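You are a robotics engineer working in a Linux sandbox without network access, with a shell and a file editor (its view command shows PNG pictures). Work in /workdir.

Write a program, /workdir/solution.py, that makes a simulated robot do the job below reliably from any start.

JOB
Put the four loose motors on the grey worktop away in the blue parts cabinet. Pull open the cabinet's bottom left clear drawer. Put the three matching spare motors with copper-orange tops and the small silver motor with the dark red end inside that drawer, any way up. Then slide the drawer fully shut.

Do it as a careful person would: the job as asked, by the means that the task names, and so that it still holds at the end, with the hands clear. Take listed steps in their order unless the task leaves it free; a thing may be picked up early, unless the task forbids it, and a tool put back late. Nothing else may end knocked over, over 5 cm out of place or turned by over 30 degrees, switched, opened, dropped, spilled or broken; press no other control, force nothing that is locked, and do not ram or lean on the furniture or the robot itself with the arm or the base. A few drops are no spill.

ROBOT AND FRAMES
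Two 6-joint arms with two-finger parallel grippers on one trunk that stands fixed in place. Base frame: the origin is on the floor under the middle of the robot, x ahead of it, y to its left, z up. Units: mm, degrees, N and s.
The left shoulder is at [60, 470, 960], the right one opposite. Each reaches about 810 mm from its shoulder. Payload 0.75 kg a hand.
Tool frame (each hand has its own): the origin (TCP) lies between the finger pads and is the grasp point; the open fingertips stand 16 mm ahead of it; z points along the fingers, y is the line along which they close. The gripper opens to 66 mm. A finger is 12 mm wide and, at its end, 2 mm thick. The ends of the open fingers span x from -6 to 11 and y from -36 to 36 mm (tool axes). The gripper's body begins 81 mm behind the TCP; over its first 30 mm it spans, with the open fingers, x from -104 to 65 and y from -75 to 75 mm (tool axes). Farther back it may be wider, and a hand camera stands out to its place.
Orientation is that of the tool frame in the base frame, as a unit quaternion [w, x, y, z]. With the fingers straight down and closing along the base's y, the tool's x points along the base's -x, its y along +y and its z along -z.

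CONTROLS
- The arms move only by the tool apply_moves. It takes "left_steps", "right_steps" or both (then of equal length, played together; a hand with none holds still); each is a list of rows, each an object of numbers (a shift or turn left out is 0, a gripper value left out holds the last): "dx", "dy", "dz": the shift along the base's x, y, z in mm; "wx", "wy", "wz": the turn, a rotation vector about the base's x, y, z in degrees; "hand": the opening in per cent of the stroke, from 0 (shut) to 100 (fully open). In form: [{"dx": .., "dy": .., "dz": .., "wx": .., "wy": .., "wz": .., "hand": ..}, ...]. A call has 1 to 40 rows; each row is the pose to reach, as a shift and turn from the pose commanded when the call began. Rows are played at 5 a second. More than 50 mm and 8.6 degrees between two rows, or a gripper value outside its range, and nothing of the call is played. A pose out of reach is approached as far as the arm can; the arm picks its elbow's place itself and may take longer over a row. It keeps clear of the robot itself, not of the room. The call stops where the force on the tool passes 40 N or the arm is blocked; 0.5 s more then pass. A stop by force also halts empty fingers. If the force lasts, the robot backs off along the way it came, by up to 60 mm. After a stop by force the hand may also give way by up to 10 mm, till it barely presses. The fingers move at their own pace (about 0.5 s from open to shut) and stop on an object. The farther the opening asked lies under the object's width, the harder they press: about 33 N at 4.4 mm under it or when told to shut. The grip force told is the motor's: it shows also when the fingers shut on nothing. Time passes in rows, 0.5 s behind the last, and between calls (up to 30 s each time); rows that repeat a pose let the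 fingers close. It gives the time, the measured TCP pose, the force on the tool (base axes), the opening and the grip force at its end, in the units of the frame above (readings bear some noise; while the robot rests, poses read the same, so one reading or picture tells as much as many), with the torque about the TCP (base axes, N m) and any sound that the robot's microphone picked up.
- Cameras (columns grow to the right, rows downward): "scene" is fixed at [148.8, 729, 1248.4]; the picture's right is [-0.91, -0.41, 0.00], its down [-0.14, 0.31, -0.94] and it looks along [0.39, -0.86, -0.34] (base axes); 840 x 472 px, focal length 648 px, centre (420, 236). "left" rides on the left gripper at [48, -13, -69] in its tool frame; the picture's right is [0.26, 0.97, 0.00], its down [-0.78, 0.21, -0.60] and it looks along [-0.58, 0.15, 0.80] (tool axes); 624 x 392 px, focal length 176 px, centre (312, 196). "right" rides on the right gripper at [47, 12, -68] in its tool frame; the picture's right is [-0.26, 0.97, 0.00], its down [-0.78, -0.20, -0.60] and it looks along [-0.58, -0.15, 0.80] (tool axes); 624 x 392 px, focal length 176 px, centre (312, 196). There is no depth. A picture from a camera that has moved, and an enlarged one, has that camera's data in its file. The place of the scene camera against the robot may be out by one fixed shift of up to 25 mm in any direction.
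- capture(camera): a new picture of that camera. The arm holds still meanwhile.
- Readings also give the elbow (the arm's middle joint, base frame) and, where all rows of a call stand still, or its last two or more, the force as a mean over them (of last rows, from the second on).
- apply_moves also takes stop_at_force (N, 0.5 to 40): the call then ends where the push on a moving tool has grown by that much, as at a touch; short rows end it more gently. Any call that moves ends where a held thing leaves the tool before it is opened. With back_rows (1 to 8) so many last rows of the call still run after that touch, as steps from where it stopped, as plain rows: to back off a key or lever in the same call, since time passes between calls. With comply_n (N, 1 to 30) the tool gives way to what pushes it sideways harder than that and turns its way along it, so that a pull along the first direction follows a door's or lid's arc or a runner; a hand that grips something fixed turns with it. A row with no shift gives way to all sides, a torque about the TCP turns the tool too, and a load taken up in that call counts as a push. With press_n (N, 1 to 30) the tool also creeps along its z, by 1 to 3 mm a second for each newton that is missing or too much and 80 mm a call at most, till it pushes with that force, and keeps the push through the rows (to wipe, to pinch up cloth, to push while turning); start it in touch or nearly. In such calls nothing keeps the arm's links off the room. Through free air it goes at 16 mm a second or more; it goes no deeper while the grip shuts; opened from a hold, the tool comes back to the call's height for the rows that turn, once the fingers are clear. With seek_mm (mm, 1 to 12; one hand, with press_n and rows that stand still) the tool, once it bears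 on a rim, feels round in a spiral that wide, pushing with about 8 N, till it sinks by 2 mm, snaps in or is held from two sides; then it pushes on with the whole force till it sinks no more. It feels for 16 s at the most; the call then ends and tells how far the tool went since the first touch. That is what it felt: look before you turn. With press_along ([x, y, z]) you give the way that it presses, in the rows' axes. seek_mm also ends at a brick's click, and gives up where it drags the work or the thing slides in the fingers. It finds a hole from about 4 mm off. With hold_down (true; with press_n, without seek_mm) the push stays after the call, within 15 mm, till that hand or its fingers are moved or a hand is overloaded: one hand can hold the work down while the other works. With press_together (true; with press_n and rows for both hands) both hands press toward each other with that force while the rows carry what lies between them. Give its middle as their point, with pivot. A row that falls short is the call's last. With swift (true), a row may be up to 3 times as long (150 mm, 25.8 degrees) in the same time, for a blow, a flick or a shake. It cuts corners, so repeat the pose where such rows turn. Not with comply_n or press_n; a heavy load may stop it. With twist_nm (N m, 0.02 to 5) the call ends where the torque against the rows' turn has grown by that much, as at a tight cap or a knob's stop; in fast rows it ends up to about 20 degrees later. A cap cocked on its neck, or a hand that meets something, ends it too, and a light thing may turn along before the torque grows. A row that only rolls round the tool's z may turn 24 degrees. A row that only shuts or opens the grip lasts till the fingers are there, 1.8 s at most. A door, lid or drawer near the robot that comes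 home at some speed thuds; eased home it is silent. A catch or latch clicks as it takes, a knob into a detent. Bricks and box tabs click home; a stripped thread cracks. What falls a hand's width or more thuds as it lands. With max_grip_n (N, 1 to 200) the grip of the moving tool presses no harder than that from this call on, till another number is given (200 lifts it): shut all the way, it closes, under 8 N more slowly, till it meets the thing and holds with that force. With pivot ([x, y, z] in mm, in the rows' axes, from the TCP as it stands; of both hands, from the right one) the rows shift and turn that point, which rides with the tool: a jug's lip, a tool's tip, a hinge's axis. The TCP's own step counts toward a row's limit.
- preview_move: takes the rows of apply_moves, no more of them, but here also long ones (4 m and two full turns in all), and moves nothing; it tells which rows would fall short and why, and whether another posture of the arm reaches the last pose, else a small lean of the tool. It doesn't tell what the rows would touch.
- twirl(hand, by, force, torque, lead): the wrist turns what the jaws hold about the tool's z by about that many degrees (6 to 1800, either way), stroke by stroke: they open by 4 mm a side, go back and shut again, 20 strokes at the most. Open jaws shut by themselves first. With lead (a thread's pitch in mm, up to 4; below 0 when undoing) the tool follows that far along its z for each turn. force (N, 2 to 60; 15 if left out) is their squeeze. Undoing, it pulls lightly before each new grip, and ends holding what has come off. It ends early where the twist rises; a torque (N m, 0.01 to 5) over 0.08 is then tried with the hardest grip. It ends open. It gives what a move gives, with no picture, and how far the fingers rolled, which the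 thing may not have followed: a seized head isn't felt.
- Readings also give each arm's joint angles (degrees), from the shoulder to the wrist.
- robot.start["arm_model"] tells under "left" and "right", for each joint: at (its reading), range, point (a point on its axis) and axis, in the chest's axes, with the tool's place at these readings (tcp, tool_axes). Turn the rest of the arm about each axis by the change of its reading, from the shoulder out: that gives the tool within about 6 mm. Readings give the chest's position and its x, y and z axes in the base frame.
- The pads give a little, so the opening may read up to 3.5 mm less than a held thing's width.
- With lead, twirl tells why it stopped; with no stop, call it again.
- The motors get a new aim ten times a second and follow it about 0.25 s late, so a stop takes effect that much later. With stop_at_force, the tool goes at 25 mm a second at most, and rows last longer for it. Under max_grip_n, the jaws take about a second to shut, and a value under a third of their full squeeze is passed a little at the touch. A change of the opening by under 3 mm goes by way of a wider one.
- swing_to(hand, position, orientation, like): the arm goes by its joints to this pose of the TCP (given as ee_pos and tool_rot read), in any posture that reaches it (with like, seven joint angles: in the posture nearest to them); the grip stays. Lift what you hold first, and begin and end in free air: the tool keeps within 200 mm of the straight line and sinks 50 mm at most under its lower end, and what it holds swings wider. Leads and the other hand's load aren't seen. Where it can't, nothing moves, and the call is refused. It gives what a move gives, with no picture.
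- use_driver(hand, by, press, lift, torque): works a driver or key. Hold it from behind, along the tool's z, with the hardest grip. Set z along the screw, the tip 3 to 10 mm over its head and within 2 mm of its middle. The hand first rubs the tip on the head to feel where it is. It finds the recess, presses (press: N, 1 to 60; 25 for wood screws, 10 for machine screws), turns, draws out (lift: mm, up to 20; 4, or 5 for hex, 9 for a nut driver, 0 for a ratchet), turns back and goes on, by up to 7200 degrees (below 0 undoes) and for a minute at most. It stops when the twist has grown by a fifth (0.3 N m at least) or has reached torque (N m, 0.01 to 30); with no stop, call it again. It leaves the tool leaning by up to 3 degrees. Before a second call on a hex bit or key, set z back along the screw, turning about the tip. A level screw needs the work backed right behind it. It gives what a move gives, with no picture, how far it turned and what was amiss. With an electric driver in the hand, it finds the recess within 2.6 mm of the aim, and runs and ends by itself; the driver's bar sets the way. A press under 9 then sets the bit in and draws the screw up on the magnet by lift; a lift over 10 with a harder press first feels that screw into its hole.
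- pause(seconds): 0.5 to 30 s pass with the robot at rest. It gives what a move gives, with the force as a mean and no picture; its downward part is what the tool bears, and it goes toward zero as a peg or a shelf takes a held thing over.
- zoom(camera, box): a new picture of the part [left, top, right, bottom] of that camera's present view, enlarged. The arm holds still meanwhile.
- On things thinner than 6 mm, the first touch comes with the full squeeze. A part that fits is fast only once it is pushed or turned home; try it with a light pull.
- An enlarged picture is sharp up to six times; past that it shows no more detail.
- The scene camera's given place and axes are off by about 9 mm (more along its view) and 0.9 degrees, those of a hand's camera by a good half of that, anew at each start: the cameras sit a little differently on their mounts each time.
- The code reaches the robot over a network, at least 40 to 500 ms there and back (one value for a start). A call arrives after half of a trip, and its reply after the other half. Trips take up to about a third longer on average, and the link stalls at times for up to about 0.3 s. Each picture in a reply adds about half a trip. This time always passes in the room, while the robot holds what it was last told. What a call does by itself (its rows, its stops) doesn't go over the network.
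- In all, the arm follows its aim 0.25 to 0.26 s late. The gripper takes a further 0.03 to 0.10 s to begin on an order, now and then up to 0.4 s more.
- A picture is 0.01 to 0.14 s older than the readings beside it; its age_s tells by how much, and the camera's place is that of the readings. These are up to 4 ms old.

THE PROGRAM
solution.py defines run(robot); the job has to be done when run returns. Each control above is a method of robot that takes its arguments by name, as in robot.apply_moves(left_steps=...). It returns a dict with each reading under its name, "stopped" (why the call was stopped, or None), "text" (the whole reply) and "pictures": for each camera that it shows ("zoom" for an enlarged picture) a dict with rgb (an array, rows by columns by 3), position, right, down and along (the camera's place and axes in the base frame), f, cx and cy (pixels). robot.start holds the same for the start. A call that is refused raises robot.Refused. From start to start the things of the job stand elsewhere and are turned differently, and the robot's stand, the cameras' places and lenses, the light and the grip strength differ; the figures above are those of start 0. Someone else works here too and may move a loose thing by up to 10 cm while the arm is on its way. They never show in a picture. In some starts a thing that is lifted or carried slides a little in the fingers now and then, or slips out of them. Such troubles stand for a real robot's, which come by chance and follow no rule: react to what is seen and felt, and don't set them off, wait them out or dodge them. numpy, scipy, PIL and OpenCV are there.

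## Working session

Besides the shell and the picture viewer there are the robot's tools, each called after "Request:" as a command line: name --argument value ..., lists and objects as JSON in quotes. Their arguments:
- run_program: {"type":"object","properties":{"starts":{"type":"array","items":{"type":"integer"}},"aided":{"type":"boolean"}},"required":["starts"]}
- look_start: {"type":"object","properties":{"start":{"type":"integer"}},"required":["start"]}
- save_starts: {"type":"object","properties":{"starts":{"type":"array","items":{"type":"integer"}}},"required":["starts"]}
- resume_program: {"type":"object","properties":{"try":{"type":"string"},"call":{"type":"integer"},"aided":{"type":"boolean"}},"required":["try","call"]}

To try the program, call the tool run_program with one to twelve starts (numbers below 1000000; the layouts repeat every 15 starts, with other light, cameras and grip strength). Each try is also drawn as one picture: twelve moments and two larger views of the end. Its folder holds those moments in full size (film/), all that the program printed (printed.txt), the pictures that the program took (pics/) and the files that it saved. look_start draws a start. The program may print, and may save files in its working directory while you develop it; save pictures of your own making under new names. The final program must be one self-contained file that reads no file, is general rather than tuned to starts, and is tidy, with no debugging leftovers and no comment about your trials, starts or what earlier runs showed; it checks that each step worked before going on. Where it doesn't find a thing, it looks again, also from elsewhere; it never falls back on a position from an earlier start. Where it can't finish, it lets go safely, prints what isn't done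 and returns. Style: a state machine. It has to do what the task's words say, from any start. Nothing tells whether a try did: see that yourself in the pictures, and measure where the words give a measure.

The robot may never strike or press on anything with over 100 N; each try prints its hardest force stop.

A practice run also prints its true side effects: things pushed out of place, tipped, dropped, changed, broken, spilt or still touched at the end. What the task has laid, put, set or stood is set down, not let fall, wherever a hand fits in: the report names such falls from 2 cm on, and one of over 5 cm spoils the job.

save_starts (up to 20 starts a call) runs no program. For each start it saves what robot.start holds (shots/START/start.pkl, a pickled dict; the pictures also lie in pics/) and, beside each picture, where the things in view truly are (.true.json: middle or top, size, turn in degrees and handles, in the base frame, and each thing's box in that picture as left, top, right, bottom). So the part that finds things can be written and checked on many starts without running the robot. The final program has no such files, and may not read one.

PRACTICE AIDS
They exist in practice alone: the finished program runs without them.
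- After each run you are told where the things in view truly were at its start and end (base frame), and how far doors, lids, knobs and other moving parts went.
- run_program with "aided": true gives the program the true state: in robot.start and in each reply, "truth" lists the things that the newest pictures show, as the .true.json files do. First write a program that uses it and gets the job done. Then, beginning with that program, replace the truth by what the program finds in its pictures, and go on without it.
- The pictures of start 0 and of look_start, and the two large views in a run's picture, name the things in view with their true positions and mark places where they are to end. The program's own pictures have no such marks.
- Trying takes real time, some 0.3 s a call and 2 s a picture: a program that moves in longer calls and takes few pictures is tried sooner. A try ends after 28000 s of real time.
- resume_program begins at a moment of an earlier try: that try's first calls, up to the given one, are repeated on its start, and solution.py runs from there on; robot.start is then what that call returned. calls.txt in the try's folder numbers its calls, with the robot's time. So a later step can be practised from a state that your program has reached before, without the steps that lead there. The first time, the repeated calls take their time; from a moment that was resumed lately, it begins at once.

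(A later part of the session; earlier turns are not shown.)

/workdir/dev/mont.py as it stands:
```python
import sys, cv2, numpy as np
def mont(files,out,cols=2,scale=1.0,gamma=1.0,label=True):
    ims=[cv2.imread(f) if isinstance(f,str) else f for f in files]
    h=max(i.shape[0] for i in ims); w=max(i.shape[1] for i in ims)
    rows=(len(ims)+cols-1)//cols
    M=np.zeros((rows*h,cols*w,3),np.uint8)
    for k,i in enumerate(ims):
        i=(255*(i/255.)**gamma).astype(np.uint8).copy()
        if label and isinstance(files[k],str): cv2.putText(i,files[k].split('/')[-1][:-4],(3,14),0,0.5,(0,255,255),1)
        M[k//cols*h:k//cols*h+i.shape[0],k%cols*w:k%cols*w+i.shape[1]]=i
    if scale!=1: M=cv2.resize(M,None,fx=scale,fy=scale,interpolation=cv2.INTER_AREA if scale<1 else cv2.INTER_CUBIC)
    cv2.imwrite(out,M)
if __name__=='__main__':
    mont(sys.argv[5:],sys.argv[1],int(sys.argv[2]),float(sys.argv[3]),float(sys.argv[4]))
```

View /workdir/dev/m.png

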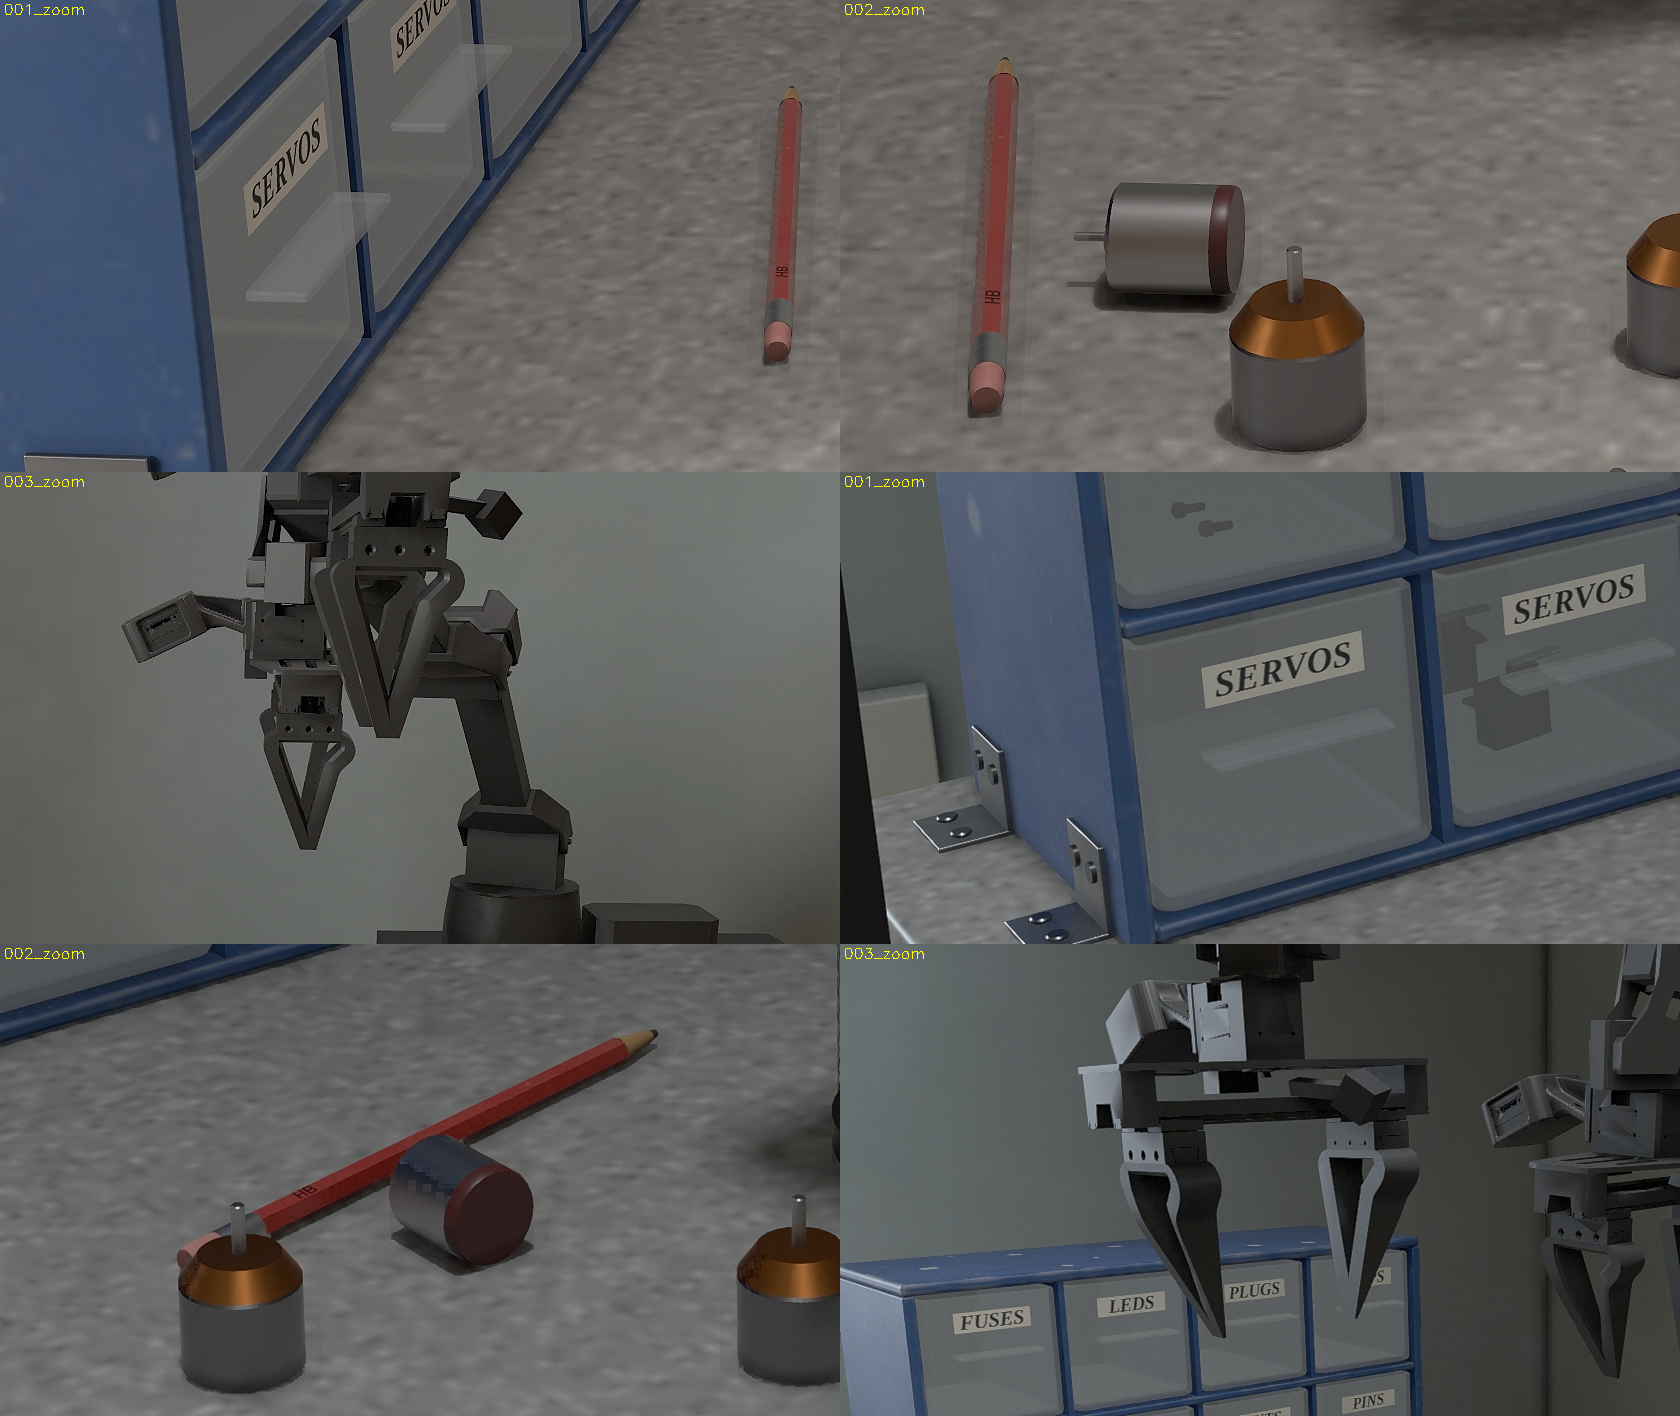

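View /workdir/dev/m2.png

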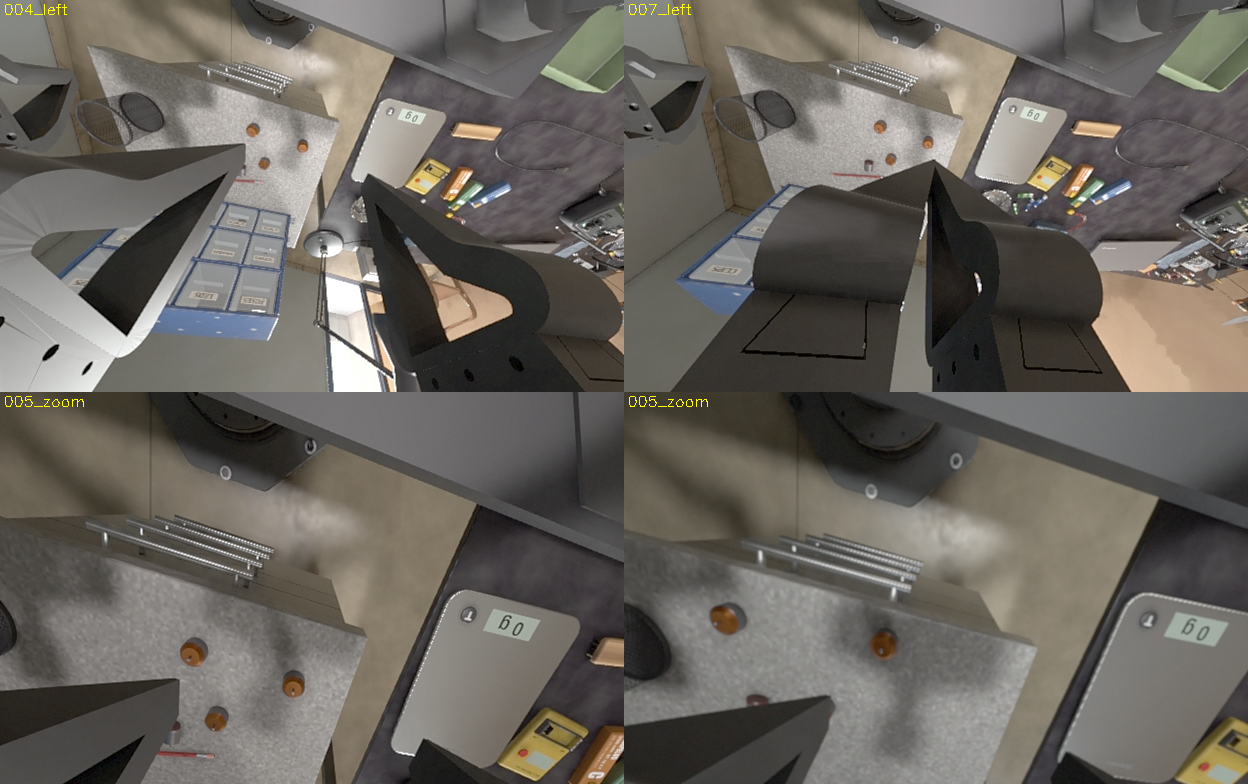

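```bash
cd /workdir
cat > dev/probe_lib.py <<'E'
import numpy as np, pickle
from scipy.spatial.transform import Rotation as Rot
LOG=[]
def ori(az,t,roll=0):
    az,t=np.radians([az,t])
    z=np.array([np.sin(t)*np.cos(az),np.sin(t)*np.sin(az),-np.cos(t)]); y=np.array([-np.sin(az),np.cos(az),0])
    return np.c_[np.cross(y,z),y,z]@Rot.from_euler('z',roll,degrees=True).as_matrix()
def proj(p,X):
    d=np.array(X)-p['position']; z=d@p['along']
    return p['cx']+p['f']*(d@p['right'])/z, p['cy']+p['f']*(d@p['down'])/z
class B:
    def __init__(s,robot):
        s.r=robot; s.last=robot.start; s.n=0
        s.cmd={h:s.pose(h) for h in('left','right')}
        LOG.append(('start',{},{k:v for k,v in robot.start.items() if k!='pictures'}))
    def pose(s,h):
        q=s.last[h+'_tool_rot']; return np.array(s.last[h+'_ee_pos']),Rot.from_quat(q[1:]+q[:1]).as_matrix()
    def call(s,name,tag='',**k):
        r=getattr(s.r,name)(**k); s.n+=1
        if 'clock' in r: s.last=r
        LOG.append((name,dict(k,tag=tag,cmd=dict(s.cmd)),{a:b for a,b in r.items() if a!='pictures'}))
        return r
    def go(s,h,p,R,step=30,hand=None,tag='',hold=0,**k):
        p0,R0=s.cmd[h]; d=np.array(p,float)-p0; w=Rot.from_matrix(R@R0.T).as_rotvec(degrees=True)
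        n=int(max(1,np.ceil(np.linalg.norm(d)/step),np.ceil(np.linalg.norm(w)/6)))
        rows=[dict(zip('dx dy dz wx wy wz'.split(),map(float,np.r_[d,w]*min(1,i/n)))) for i in range(1,n+1+hold)]
        if hand is not None:
            for r in rows: r['hand']=hand
        s.cmd[h]=(np.array(p,float),R)
        r=s.call('apply_moves',tag=tag,**{h+'_steps':rows},**k)
        if r['stopped']: print(s.n,'STOP',r['stopped'])
        return r
    def scene(s,X,w,tag=''):
        u,v=proj(s.r.start['pictures']['scene'],X)
        u=np.clip(u,w,840-w); v=np.clip(v,w*0.562,472-w*0.562)
        return s.call('zoom',tag=tag,camera='scene',box=[int(u-w),int(v-w*0.562),int(u+w),int(v+w*0.562)])
    def save(s): pickle.dump(LOG,open('log.pkl','wb'))
E
cat > dev/p1.py <<'E'
def run(robot):
    b=B(robot)
    T={t['name']:t for t in robot.start['truth']}
    h=np.array(T['bottom left parts cabinet drawer']['handles'][0])
    b.go('right',[250,-380,1060],ori(20,0))
    def shot(tag):
        b.call('capture',tag=tag,camera='left')
        b.call('zoom',tag=tag,camera='left',box=[156,70,468,266])
    for k,(off,az,t) in enumerate([((-250,-80,190),-20,15),((-200,-100,130),-25,30),((-220,-200,60),-45,25),((-120,-130,60),-20,35),((-260,20,60),-10,20),((-150,0,60),0,55),((-70,0,30),0,55),((-35,0,15),0,55)]):
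        b.go('left',h+off,ori(az,t),tag='p%d'%k,hold=1)
        shot('p%d'%k)
    b.scene(h+[-50,0,50],170)
    b.save()
E
cat dev/probe_lib.py dev/p1.py > solution.py
```

```text
(no output)
```

Request:
run_program --starts '[10,6,3]' --aided true

```text
start 10: the program ran to its end; ended at 19 s after 26 calls; force stops 0; side effects: none; picture: runs/003_start10/film.png
truly, at the start (base frame, mm): bottom left parts cabinet drawer middle [715.0, 205.0, 820.0], slid to 0.0 (shut 0.0, open 125.0); spare motor middle [394.0, 239.0, 799.0], turned -47.0 degrees; spare motor middle [388.0, 119.0, 799.0], turned -60.0 degrees; spare motor middle [467.0, 154.0, 799.0], turned -65.0 degrees; small brushed motor middle [504.0, 97.0, 792.0], turned -90.0 degrees; pen pot middle [420.0, -120.0, 829.0], turned -90.0 degrees; pencil middle [550.0, 72.0, 784.0], turned -78.0 degrees; kitchen scale tare button middle [268.0, 414.0, 769.0], slid to -0.0 (shut 0.0, open 2.0); top third parts cabinet drawer middle [715.0, 11.0, 1015.0], slid to 0.0 (shut 0.0, open 125.0); top right parts cabinet drawer middle [715.0, -86.0, 1015.0], slid to 0.0 (shut 0.0, open 125.0); top second parts cabinet drawer middle [715.0, 108.0, 1015.0], slid to 0.0 (shut 0.0, open 125.0); middle third parts cabinet drawer middle [715.0, 11.0, 917.0], slid to 0.0 (shut 0.0, open 125.0); top drawer middle [511.0, 60.0, 668.0], slid to 0.0 (shut 0.0, open 365.0)
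truly, at the end (base frame, mm): bottom left parts cabinet drawer middle [715.0, 205.0, 820.0], slid to 0.0 (shut 0.0, open 125.0); spare motor middle [394.0, 239.0, 799.0], turned -47.0 degrees; bottom left parts cabinet drawer inside top [717.0, 205.0, 792.0], turned -90.0 degrees; spare motor middle [388.0, 119.0, 799.0], turned -60.0 degrees; spare motor middle [393.0, 203.0, 799.0], turned -62.0 degrees; small brushed motor middle [504.0, 97.0, 792.0], turned -90.0 degrees; middle left parts cabinet drawer middle [715.0, 205.0, 917.0], slid to 0.0 (shut 0.0, open 125.0); pencil middle [550.0, 72.0, 784.0], turned -78.0 degrees; small servo middle [697.0, 106.0, 806.0], turned -80.0 degrees; bottom second parts cabinet drawer middle [715.0, 108.0, 820.0], slid to 0.0 (shut 0.0, open 125.0); middle second parts cabinet drawer middle [715.0, 108.0, 917.0], slid to 0.0 (shut 0.0, open 125.0); small servo middle [757.0, 106.0, 806.0], turned -90.0 degrees; top left parts cabinet drawer middle [715.0, 205.0, 1015.0], slid to 0.0 (shut 0.0, open 125.0); small servo middle [697.0, 9.0, 806.0], turned -80.0 degrees; top second parts cabinet drawer middle [715.0, 108.0, 1015.0], slid to 0.0 (shut 0.0, open 125.0); bottom third parts cabinet drawer middle [715.0, 11.0, 820.0], slid to 0.0 (shut 0.0, open 125.0)
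truly, parts that move: bottom left parts cabinet drawer slides from 0 (shut) to 125 (open) mm: 0 at the start, 0 to 0 on the way, 0 at the end; kitchen scale tare button slides from 0 (shut) to 2 (open) mm: -0 at the start, -0 to -0 on the way, -0 at the end; top third parts cabinet drawer slides from 0 (shut) to 125 (open) mm: 0 at the start, 0 to 0 on the way, 0 at the end; top right parts cabinet drawer slides from 0 (shut) to 125 (open) mm: 0 at the start, 0 to 0 on the way, 0 at the end; top second parts cabinet drawer slides from 0 (shut) to 125 (open) mm: 0 at the start, 0 to 0 on the way, 0 at the end; middle third parts cabinet drawer slides from 0 (shut) to 125 (open) mm: 0 at the start, 0 to 0 on the way, 0 at the end; top drawer slides from 0 (shut) to 365 (open) mm: 0 at the start, 0 to 0 on the way, 0 at the end; top left parts cabinet drawer slides from 0 (shut) to 125 (open) mm: 0 at the start, 0 to 0 on the way, 0 at the end

start 6: the program ran to its end; ended at 30 s after 26 calls; force stops 0; side effects: none; picture: runs/003_start6/film.png
truly, at the start (base frame, mm): bottom left parts cabinet drawer middle [715.0, 205.0, 820.0], slid to 0.0 (shut 0.0, open 125.0); spare motor middle [382.0, 250.0, 799.0], turned 33.0 degrees; spare motor middle [410.0, 71.0, 799.0], turned -103.0 degrees; spare motor middle [458.0, 118.0, 799.0], turned -87.0 degrees; small brushed motor middle [497.0, 55.0, 792.0], turned 78.0 degrees; pen pot middle [420.0, -120.0, 829.0], turned -90.0 degrees; pencil middle [550.0, 83.0, 784.0], turned -78.0 degrees; kitchen scale tare button middle [268.0, 414.0, 769.0], slid to -0.0 (shut 0.0, open 2.0); top right parts cabinet drawer middle [715.0, -86.0, 1015.0], slid to 0.0 (shut 0.0, open 125.0); top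 third parts cabinet drawer middle [715.0, 11.0, 1015.0], slid to 0.0 (shut 0.0, open 125.0)
truly, at the end (base frame, mm): bottom left parts cabinet drawer middle [715.0, 205.0, 820.0], slid to 0.0 (shut 0.0, open 125.0); spare motor middle [382.0, 250.0, 799.0], turned 33.0 degrees; spare motor middle [410.0, 71.0, 799.0], turned -103.0 degrees; spare motor middle [495.0, 193.0, 799.0], turned -82.0 degrees; small brushed motor middle [497.0, 55.0, 792.0], turned 78.0 degrees; pencil middle [550.0, 83.0, 784.0], turned -78.0 degrees; middle left parts cabinet drawer middle [715.0, 205.0, 917.0], slid to 0.0 (shut 0.0, open 125.0); small servo middle [697.0, 106.0, 806.0], turned -80.0 degrees; bottom second parts cabinet drawer middle [715.0, 108.0, 820.0], slid to 0.0 (shut 0.0, open 125.0); middle second parts cabinet drawer middle [715.0, 108.0, 917.0], slid to 0.0 (shut 0.0, open 125.0); small servo middle [757.0, 106.0, 806.0], turned -90.0 degrees; top left parts cabinet drawer middle [715.0, 205.0, 1015.0], slid to 0.0 (shut 0.0, open 125.0); small servo middle [697.0, 9.0, 806.0], turned -80.0 degrees; top second parts cabinet drawer middle [715.0, 108.0, 1015.0], slid to 0.0 (shut 0.0, open 125.0); bottom third parts cabinet drawer middle [715.0, 11.0, 820.0], slid to 0.0 (shut 0.0, open 125.0); top drawer middle [511.0, 60.0, 668.0], slid to 0.0 (shut 0.0, open 365.0)
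truly, parts that move: bottom left parts cabinet drawer slides from 0 (shut) to 125 (open) mm: 0 at the start, 0 to 0 on the way, 0 at the end; kitchen scale tare button slides from 0 (shut) to 2 (open) mm: -0 at the start, -0 to -0 on the way, -0 at the end; top right parts cabinet drawer slides from 0 (shut) to 125 (open) mm: 0 at the start, 0 to 0 on the way, 0 at the end; top third parts cabinet drawer slides from 0 (shut) to 125 (open) mm: 0 at the start, 0 to 0 on the way, 0 at the end; top second parts cabinet drawer slides from 0 (shut) to 125 (open) mm: 0 at the start, 0 to 0 on the way, 0 at the end; top left parts cabinet drawer slides from 0 (shut) to 125 (open) mm: 0 at the start, 0 to 0 on the way, 0 at the end; middle second parts cabinet drawer slides from 0 (shut) to 125 (open) mm: 0 at the start, 0 to 0 on the way, 0 at the end; middle left parts cabinet drawer slides from 0 (shut) to 125 (open) mm: 0 at the start, 0 to 0 on the way, 0 at the end

start 3: the program ran to its end; ended at 20 s after 26 calls; force stops 0; side effects: none; picture: runs/003_start3/film.png
truly, at the start (base frame, mm): bottom left parts cabinet drawer middle [715.0, 205.0, 820.0], slid to 0.0 (shut 0.0, open 125.0); spare motor middle [374.0, 180.0, 799.0], turned -51.0 degrees; spare motor middle [412.0, 19.0, 799.0], turned -128.0 degrees; spare motor middle [497.0, 141.0, 799.0], turned 9.0 degrees; small brushed motor middle [464.0, 89.0, 792.0], turned -64.0 degrees; pen pot middle [420.0, -120.0, 829.0], turned -90.0 degrees; pencil middle [550.0, 34.0, 784.0], turned -78.0 degrees; kitchen scale tare button middle [268.0, 414.0, 769.0], slid to -0.0 (shut 0.0, open 2.0); top right parts cabinet drawer middle [715.0, -86.0, 1015.0], slid to 0.0 (shut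 0.0, open 125.0); top third parts cabinet drawer middle [715.0, 11.0, 1015.0], slid to 0.0 (shut 0.0, open 125.0); top left parts cabinet drawer middle [715.0, 205.0, 1015.0], slid to 0.0 (shut 0.0, open 125.0); top second parts cabinet drawer middle [715.0, 108.0, 1015.0], slid to 0.0 (shut 0.0, open 125.0); middle right parts cabinet drawer middle [715.0, -86.0, 917.0], slid to 0.0 (shut 0.0, open 125.0); middle third parts cabinet drawer middle [715.0, 11.0, 917.0], slid to 0.0 (shut 0.0, open 125.0)
truly, at the end (base frame, mm): bottom left parts cabinet drawer middle [715.0, 205.0, 820.0], slid to 0.0 (shut 0.0, open 125.0); spare motor middle [374.0, 180.0, 799.0], turned -51.0 degrees; bottom left parts cabinet drawer inside top [717.0, 205.0, 792.0], turned -90.0 degrees; spare motor middle [412.0, 19.0, 799.0], turned -128.0 degrees; spare motor middle [497.0, 141.0, 799.0], turned 9.0 degrees; small brushed motor middle [464.0, 89.0, 792.0], turned -64.0 degrees; small servo middle [697.0, 106.0, 806.0], turned -80.0 degrees; middle left parts cabinet drawer middle [715.0, 205.0, 917.0], slid to 0.0 (shut 0.0, open 125.0); bottom second parts cabinet drawer middle [715.0, 108.0, 820.0], slid to 0.0 (shut 0.0, open 125.0); pencil middle [550.0, 34.0, 784.0], turned -78.0 degrees; middle second parts cabinet drawer middle [715.0, 108.0, 917.0], slid to 0.0 (shut 0.0, open 125.0); small servo middle [757.0, 106.0, 806.0], turned -90.0 degrees; top left parts cabinet drawer middle [715.0, 205.0, 1015.0], slid to 0.0 (shut 0.0, open 125.0); small servo middle [697.0, 9.0, 806.0], turned -80.0 degrees; bottom third parts cabinet drawer middle [715.0, 11.0, 820.0], slid to 0.0 (shut 0.0, open 125.0); top drawer middle [511.0, 60.0, 668.0], slid to 0.0 (shut 0.0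, open 365.0)
truly, parts that move: bottom left parts cabinet drawer slides from 0 (shut) to 125 (open) mm: 0 at the start, 0 to 0 on the way, 0 at the end; kitchen scale tare button slides from 0 (shut) to 2 (open) mm: -0 at the start, -0 to -0 on the way, -0 at the end; top right parts cabinet drawer slides from 0 (shut) to 125 (open) mm: 0 at the start, 0 to 0 on the way, 0 at the end; top third parts cabinet drawer slides from 0 (shut) to 125 (open) mm: 0 at the start, 0 to 0 on the way, 0 at the end; top left parts cabinet drawer slides from 0 (shut) to 125 (open) mm: 0 at the start, 0 to 0 on the way, 0 at the end; top second parts cabinet drawer slides from 0 (shut) to 125 (open) mm: 0 at the start, 0 to 0 on the way, 0 at the end; middle right parts cabinet drawer slides from 0 (shut) to 125 (open) mm: 0 at the start, 0 to 0 on the way, 0 at the end; middle third parts cabinet drawer slides from 0 (shut) to 125 (open) mm: 0 at the start, 0 to 0 on the way, 0 at the end
```

```bash
cd /workdir; python3 dev/mont.py dev/m.png 3 1 0.7 runs/003_start10/pics/0{03,06,09,12,15,18,21,24}_left.png runs/003_start10/pics/025_zoom.png; cat > dev/lg.py <<'E'
import pickle, sys, numpy as np
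from scipy.spatial.transform import Rotation as Rot
np.set_printoptions(precision=1,suppress=True,linewidth=200)
for d in sys.argv[1:]:
  L=pickle.load(open(d+'/log.pkl','rb'))
  for i,(n,k,r) in enumerate(L):
    if n in('apply_moves','pause') and ('left_steps' in k or n=='pause'):
        p,R=k['cmd']['left']; q=r['left_tool_rot']; Rm=Rot.from_quat(q[1:]+q[:1]).as_matrix()
        print(i,k['tag'],r['clock'],'cmd',p,'err',np.array(r['left_ee_pos'])-p,Rot.from_matrix(Rm@R.T).as_rotvec(degrees=True),'F',r['left_force'],'w',r['left_width'],r['left_grip_force'],'q',r['left_joint angles'],r['stopped'] or '')
E
python3 dev/lg.py runs/003_start10 runs/003_start6; python3 -c "
import pickle
L=pickle.load(open('/workdir/runs/003_start10/log.pkl','rb'))
print([t for t in L[-2][2]['truth'] if 'inside' in t['name'] or 'servo' in t['name']])"
```

```text
2 p0 5.4 cmd [ 382.  125. 1027.] err [-3.9  3.2 -1.6] [0.1 0.5 0.1] F [-8.4, 12.3, -2.8] w 66.1 0.1 q [50.1, 12.6, 0.0, 81.3, -7.4, 73.5, 31.5] 
5 p1 7.0 cmd [432. 105. 967.] err [-3.   1.2  0.5] [-0.5  0.  -0.4] F [0.8, -2.2, 6.4] w 66.1 0.1 q [48.9, 15.8, 0.0, 92.1, -15.9, 45.1, 32.2] 
8 p2 9.1 cmd [412.   5. 897.] err [-4.1  5.3 -2.6] [-0.2  0.3 -0. ] F [-9.4, 15.0, -0.4] w 66.1 0.1 q [54.1, 32.7, 0.0, 77.8, -5.1, 45.0, 12.0] 
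11 p3 11.1 cmd [512.  75. 897.] err [-4.4  1.7  0. ] [-0.1  0.5 -0.5] F [-5.3, 5.7, 2.5] w 66.1 0.1 q [45.9, 33.4, 0.0, 79.4, -23.3, 37.6, 40.3] 
14 p4 13.5 cmd [372. 225. 897.] err [-0.4  2.8 -8.4] [ 0.5  0.4 -0.6] F [8.6, -9.2, -4.2] w 66.1 0.0 q [43.3, 6.6, 0.0, 118.9, -17.1, 39.4, 44.4] 
17 p5 15.9 cmd [482. 205. 897.] err [-4.2  3.4 -1.1] [ 0.   0.3 -0.5] F [-6.7, 8.5, 4.5] w 66.1 0.0 q [45.6, 18.9, 0.0, 116.5, -90.4, 35.3, 120.5] 
20 p6 17.5 cmd [562. 205. 867.] err [-6.9  0.4 -1.1] [ 0.1  0.1 -0.4] F [-10.9, 7.2, 3.8] w 66.1 0.0 q [38.5, 31.0, 0.0, 102.3, -92.5, 30.4, 117.1] 
23 p7 18.9 cmd [597. 205. 852.] err [-5.2  2.9 -1.6] [ 0.1  0.1 -0.5] F [-12.0, 7.4, 3.9] w 66.1 0.1 q [35.3, 36.8, 0.0, 94.9, -91.8, 28.0, 113.7] 
2 p0 5.7 cmd [ 382.  125. 1027.] err [-1.8  4.4  0.1] [-0.2  0.5  0.2] F [-4.3, 5.5, 0.6] w 65.8 0.0 q [49.7, 12.6, 0.0, 81.1, -7.2, 73.6, 31.2] 
5 p1 8.6 cmd [432. 105. 967.] err [-2.8  2.4  0.8] [-0.4  0.2 -0.6] F [2.1, -3.3, 6.2] w 65.8 0.0 q [48.7, 15.7, 0.0, 92.1, -15.5, 45.2, 31.5] 
8 p2 11.8 cmd [412.   5. 897.] err [-0.2  9.  -1.1] [-0.1  0.4  0. ] F [-11.4, 16.3, -0.8] w 65.8 0.1 q [53.4, 32.5, 0.0, 77.7, -4.5, 45.3, 11.0] 
11 p3 15.1 cmd [512.  75. 897.] err [-4.8  5.  -2.8] [ 0.1  0.7 -0.2] F [-6.5, 8.1, 2.2] w 65.8 0.1 q [45.7, 33.3, 0.0, 80.1, -23.3, 37.4, 40.5] 
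14 p4 18.7 cmd [372. 225. 897.] err [-4.9 -0.2 -5.1] [ 0.4  0.7 -0.3] F [10.1, -9.9, -5.7] w 65.8 0.0 q [44.0, 6.0, 0.0, 118.9, -16.7, 40.1, 45.0] 
17 p5 22.5 cmd [482. 205. 897.] err [-4.6  4.2 -0.4] [-0.1  0.2 -0.6] F [-7.8, 10.5, 3.7] w 65.8 0.1 q [45.5, 18.6, 0.0, 116.8, -90.8, 35.1, 120.9] 
20 p6 25.3 cmd [562. 205. 867.] err [-6.7  2.3 -1.3] [-0.1  0.2 -0.3] F [-12.0, 7.2, 5.4] w 65.8 0.1 q [38.2, 30.8, 0.0, 102.6, -92.7, 30.1, 117.4] 
23 p7 28.0 cmd [597. 205. 852.] err [-5.4  3.3 -2.9] [ 0.1  0.2 -0.5] F [-12.5, 8.3, 5.2] w 65.8 0.0 q [35.3, 36.9, 0.0, 94.9, -92.1, 27.9, 114.1] 
[{'name': 'bottom left parts cabinet drawer inside', 'top': [717.0, 205.0, 792.0], 'size': [83.0, 145.0], 'yaw': -90.0}, {'name': 'small servo', 'centre': [697.0, 106.0, 806.0], 'size': [36.0, 12.0, 28.0], 'yaw': -80.0, 'tilt': 0, 'foot_top_z': [792.0, 820.0]}, {'name': 'small servo', 'centre': [757.0, 106.0, 806.0], 'size': [36.0, 12.0, 28.0], 'yaw': -90.0, 'tilt': 0, 'foot_top_z': [792.0, 820.0]}, {'name': 'small servo', 'centre': [697.0, 9.0, 806.0], 'size': [36.0, 12.0, 28.0], 'yaw': -80.0, 'tilt': 0, 'foot_top_z': [792.0, 820.0]}][ WARN:0@0.024] global loadsave.cpp:275 findDecoder imread_('runs/003_start10/pics/003_left.png'): can't open/read file: check file path/integrity
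[ WARN:0@0.024] global loadsave.cpp:275 findDecoder imread_('runs/003_start10/pics/006_left.png'): can't open/read file: check file path/integrity
[ WARN:0@0.024] global loadsave.cpp:275 findDecoder imread_('runs/003_start10/pics/009_left.png'): can't open/read file: check file path/integrity
[ WARN:0@0.024] global loadsave.cpp:275 findDecoder imread_('runs/003_start10/pics/012_left.png'): can't open/read file: check file path/integrity
[ WARN:0@0.024] global loadsave.cpp:275 findDecoder imread_('runs/003_start10/pics/015_left.png'): can't open/read file: check file path/integrity
[ WARN:0@0.024] global loadsave.cpp:275 findDecoder imread_('runs/003_start10/pics/018_left.png'): can't open/read file: check file path/integrity
[ WARN:0@0.024] global loadsave.cpp:275 findDecoder imread_('runs/003_start10/pics/021_left.png'): can't open/read file: check file path/integrity
Traceback (most recent call last):
  File "/workdir/dev/mont.py", line 14, in <module>
    mont(sys.argv[5:],sys.argv[1],int(sys.argv[2]),float(sys.argv[3]),float(sys.argv[4]))
    ~~~~^^^^^^^^^^^^^^^^^^^^^^^^^^^^^^^^^^^^^^^^^^^^^^^^^^^^^^^^^^^^^^^^^^^^^^^^^^^^^^^^^
  File "/workdir/dev/mont.py", line 4, in mont
    h=max(i.shape[0] for i in ims); w=max(i.shape[1] for i in ims)
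  File "/workdir/dev/mont.py", line 4, in <genexpr>
    h=max(i.shape[0] for i in ims); w=max(i.shape[1] for i in ims)
          ^^^^^^^
AttributeError: 'NoneType' object has no attribute 'shape'
```

View /workdir/dev/m.png

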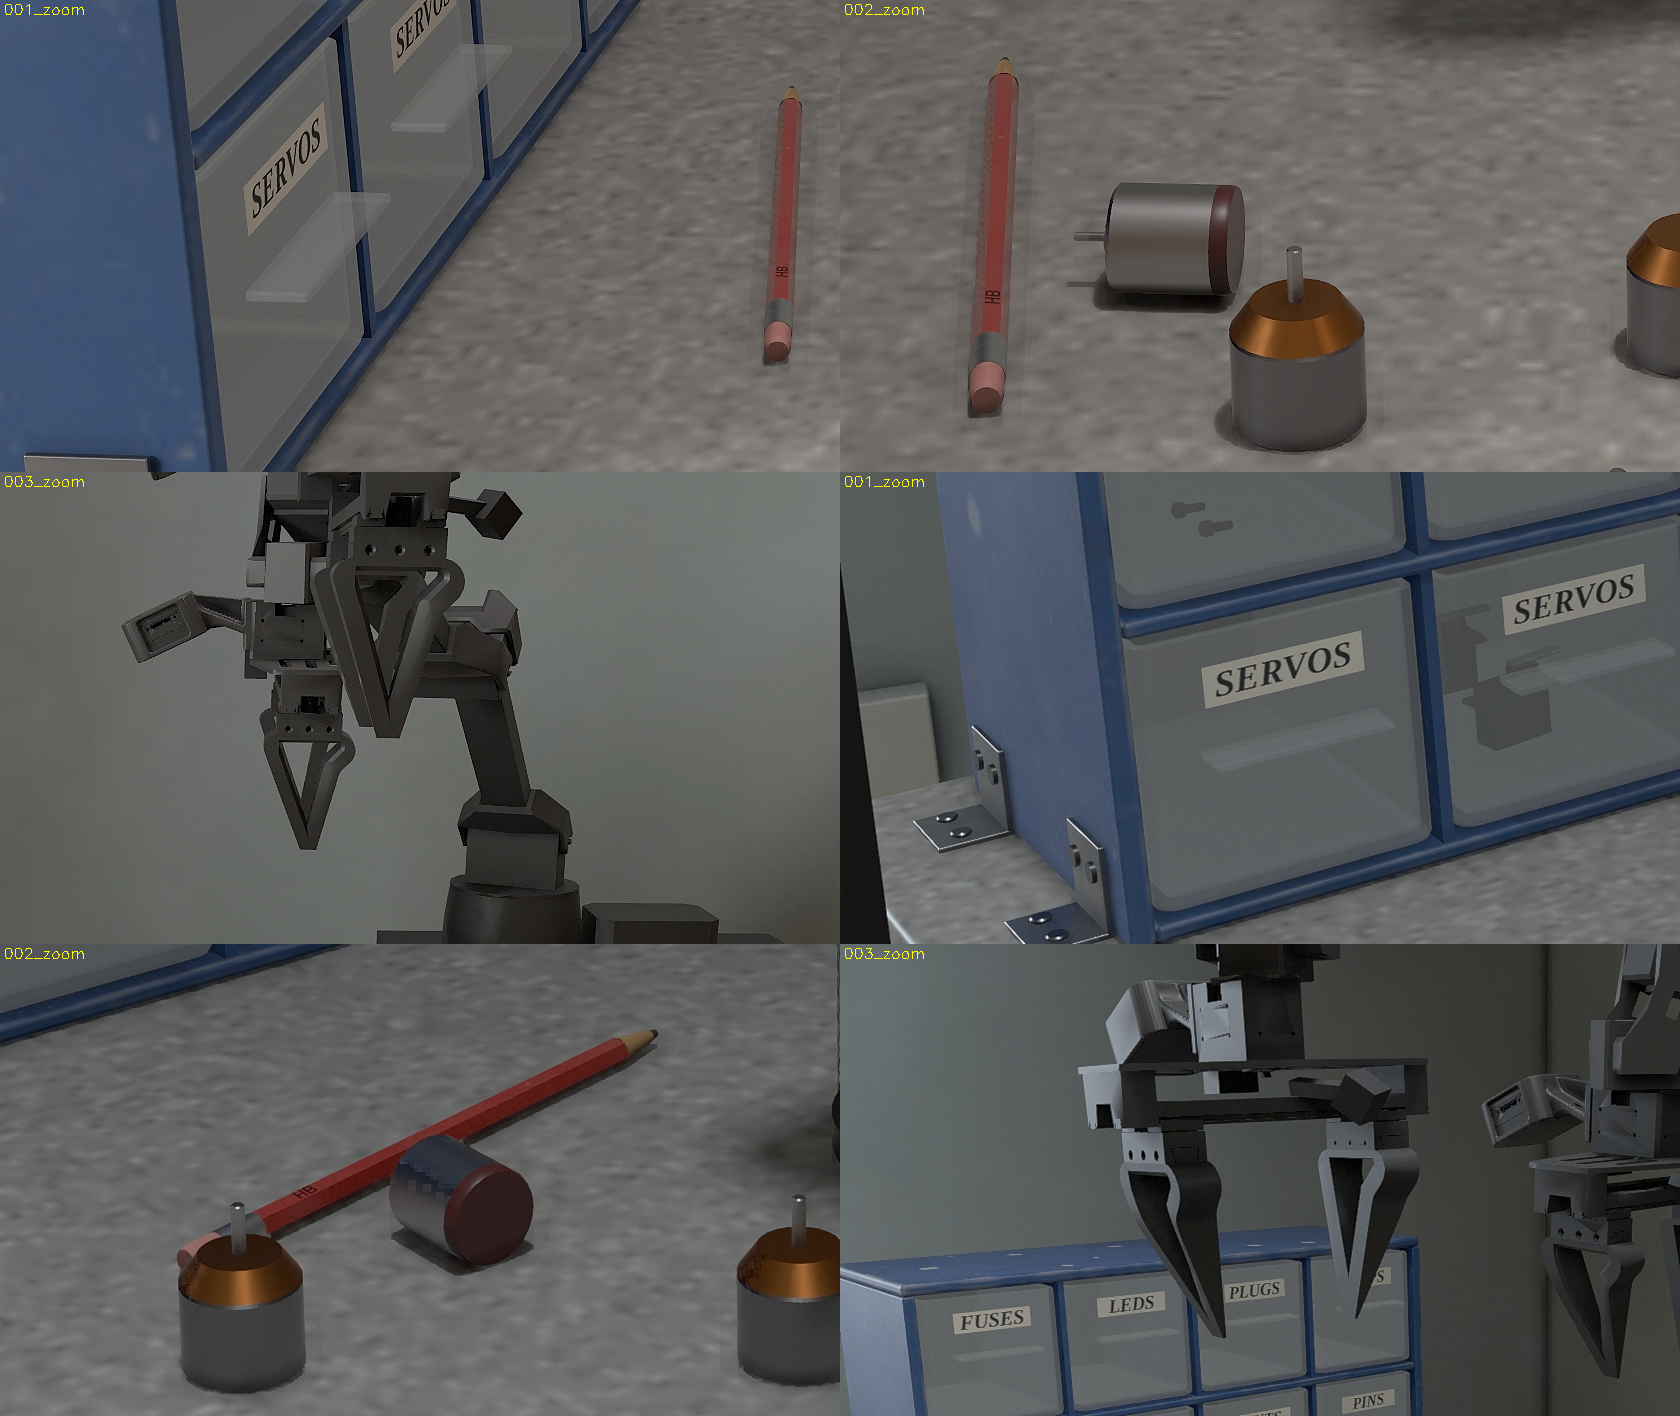

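```bash
cd /workdir; ls runs/003_start10/pics/*.png runs/003_start10 | xargs -n1 basename | tr '\n' ' '
```

```text
000_left.png 000_right.png 000_scene.png 004_left.png 005_zoom.png 007_left.png 008_zoom.png 010_left.png 011_zoom.png 014_left.png 015_zoom.png 017_left.png 018_zoom.png 020_left.png 021_zoom.png 024_left.png 025_zoom.png 027_left.png 028_zoom.png 029_zoom.png 003_start10: calls.txt film film.png log.pkl pics printed.txt solution.py 
```

```bash
cd /workdir; df -h . | tail -1; python3 dev/mont.py dev/m.png 3 1 0.7 $(ls runs/003_start10/pics/*_left.png | tail -8) runs/003_start10/pics/028_zoom.png
```

```text
/dev/vda        252G  1.5G   80G   2% /
```

View /workdir/dev/m.png

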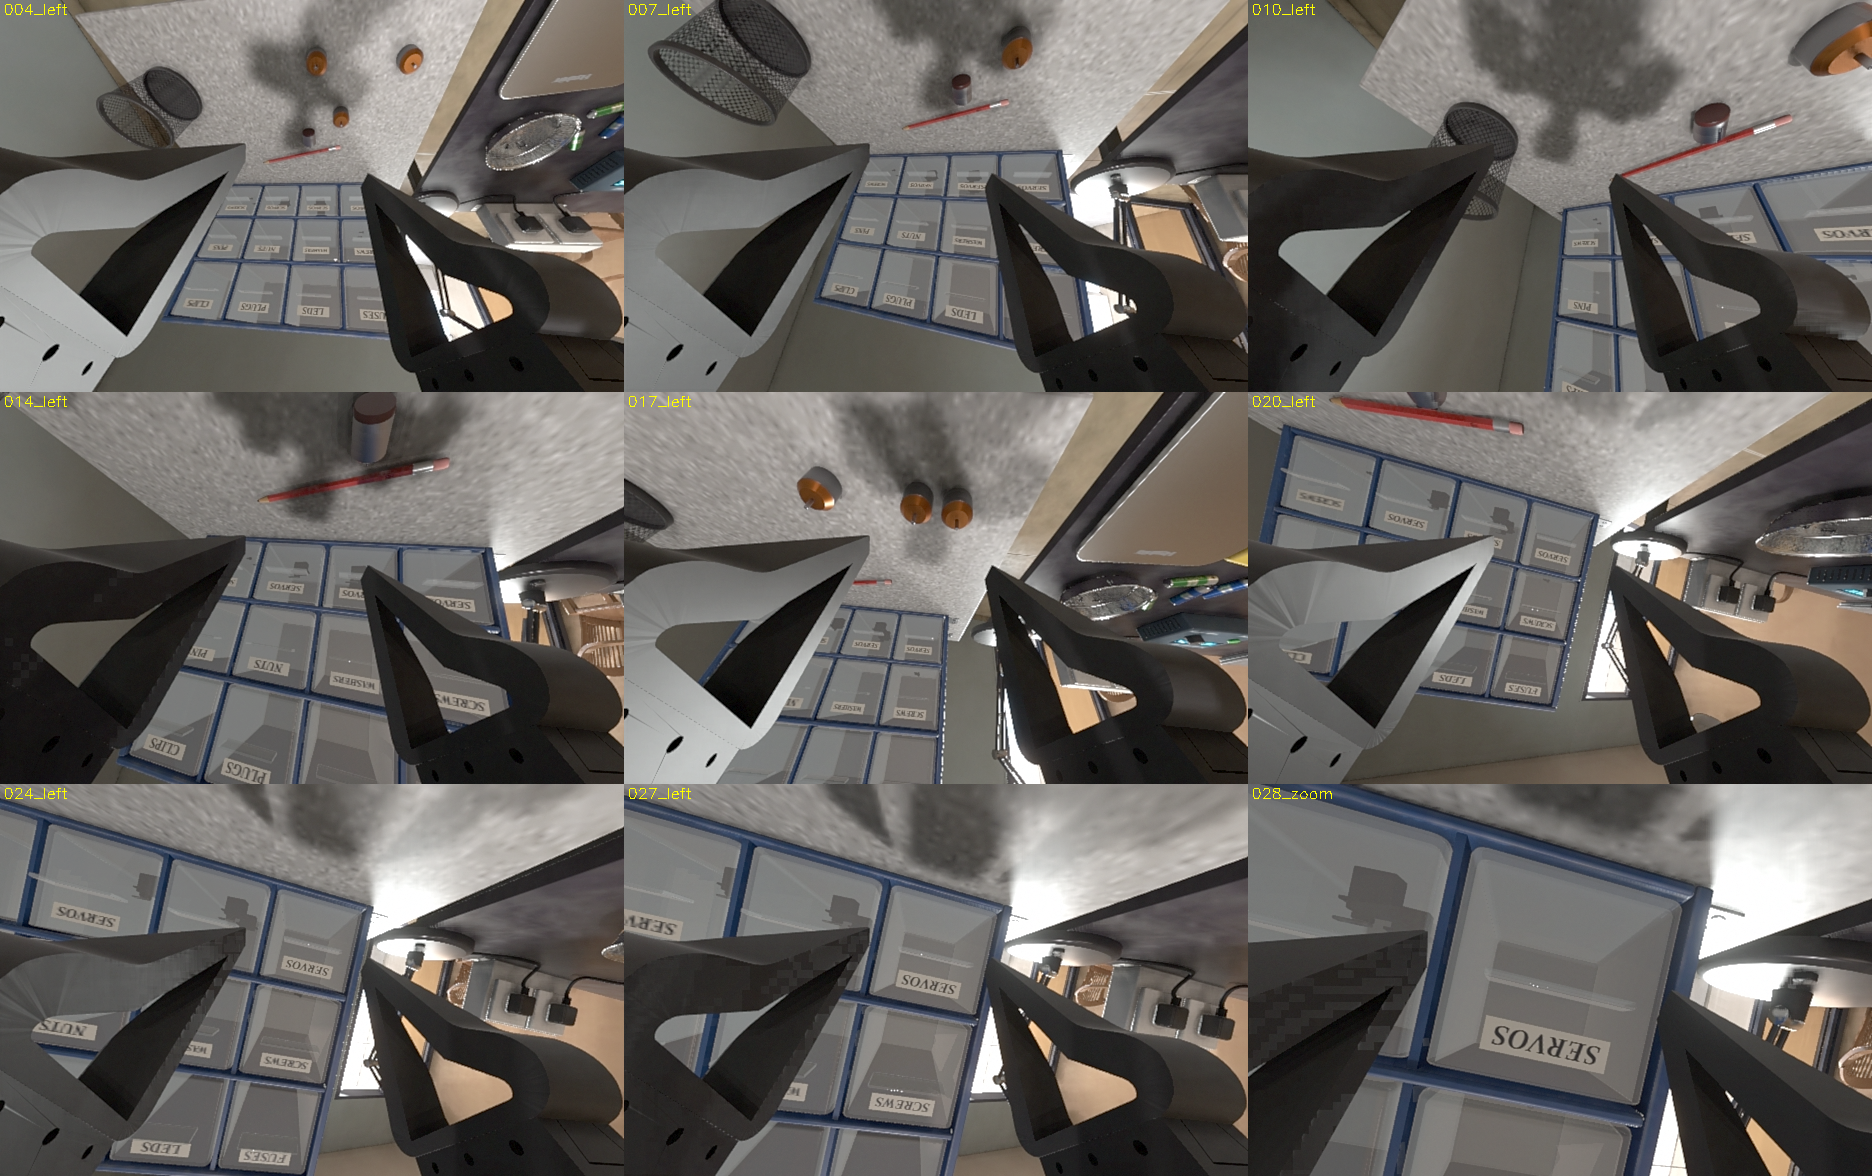

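```bash
cd /workdir; cat > dev/cam.py <<'E'
import json, cv2, numpy as np, glob, pickle
def load(f):
    p=json.load(open(f[:-4]+'.json')); p={k:(np.array(v) if isinstance(v,list) else v) for k,v in p.items()}
    p['rgb']=cv2.imread(f)[...,::-1].copy(); return p
def proj(p,X):
    d=np.array(X,float)-p['position']; z=d@p['along']
    return np.stack([p['cx']+p['f']*(d@p['right'])/z, p['cy']+p['f']*(d@p['down'])/z],-1)
def rect(p,o,ex,ey,w,h,s):
    a,b=np.meshgrid(np.arange(int(w*s))/s,np.arange(int(h*s))/s)
    X=np.array(o)+a[...,None]*np.array(ex)+b[...,None]*np.array(ey)
    uv=(proj(p,X)-0.5).astype(np.float32)
    return cv2.remap(p['rgb'],uv[...,0],uv[...,1],cv2.INTER_CUBIC)
def run_log(d):
    L=pickle.load(open(d+'/log.pkl','rb'))
    fs=[f for f in sorted(glob.glob(d+'/pics/*.png')) if not f.split('/')[-1].startswith('000')]
    out=[];last=L[0][2]
    for n,k,r in L[1:]:
        if 'clock' in r: last=r
        if n in('capture','zoom'): out.append(dict(file=fs[len(out)],k=k,r=last,truth=r.get('truth'),kind=n))
    return L,out
E
cat > dev/t1.py <<'E'
from cam import *
p=load('../runs/002_start7/pics/001_zoom.png')
im=rect(p,[640,280,920],[0,-1,0],[0,0,-1],220,160,7)
im=(255*(im/255.)**0.7).astype(np.uint8)
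for y in range(70,280,10): cv2.line(im,((280-y)*7,0),((280-y)*7,12),(255,255,0)); cv2.putText(im,str(y),((280-y)*7-10,26),0,0.4,(255,255,0))
for z in range(770,920,10): cv2.line(im,(0,(920-z)*7),(12,(920-z)*7),(255,255,0)); cv2.putText(im,str(z),(14,(920-z)*7+4),0,0.4,(255,255,0))
cv2.imwrite('m.png',im[...,::-1])
E
cd dev; python3 t1.py
```

```text
(no output)
```

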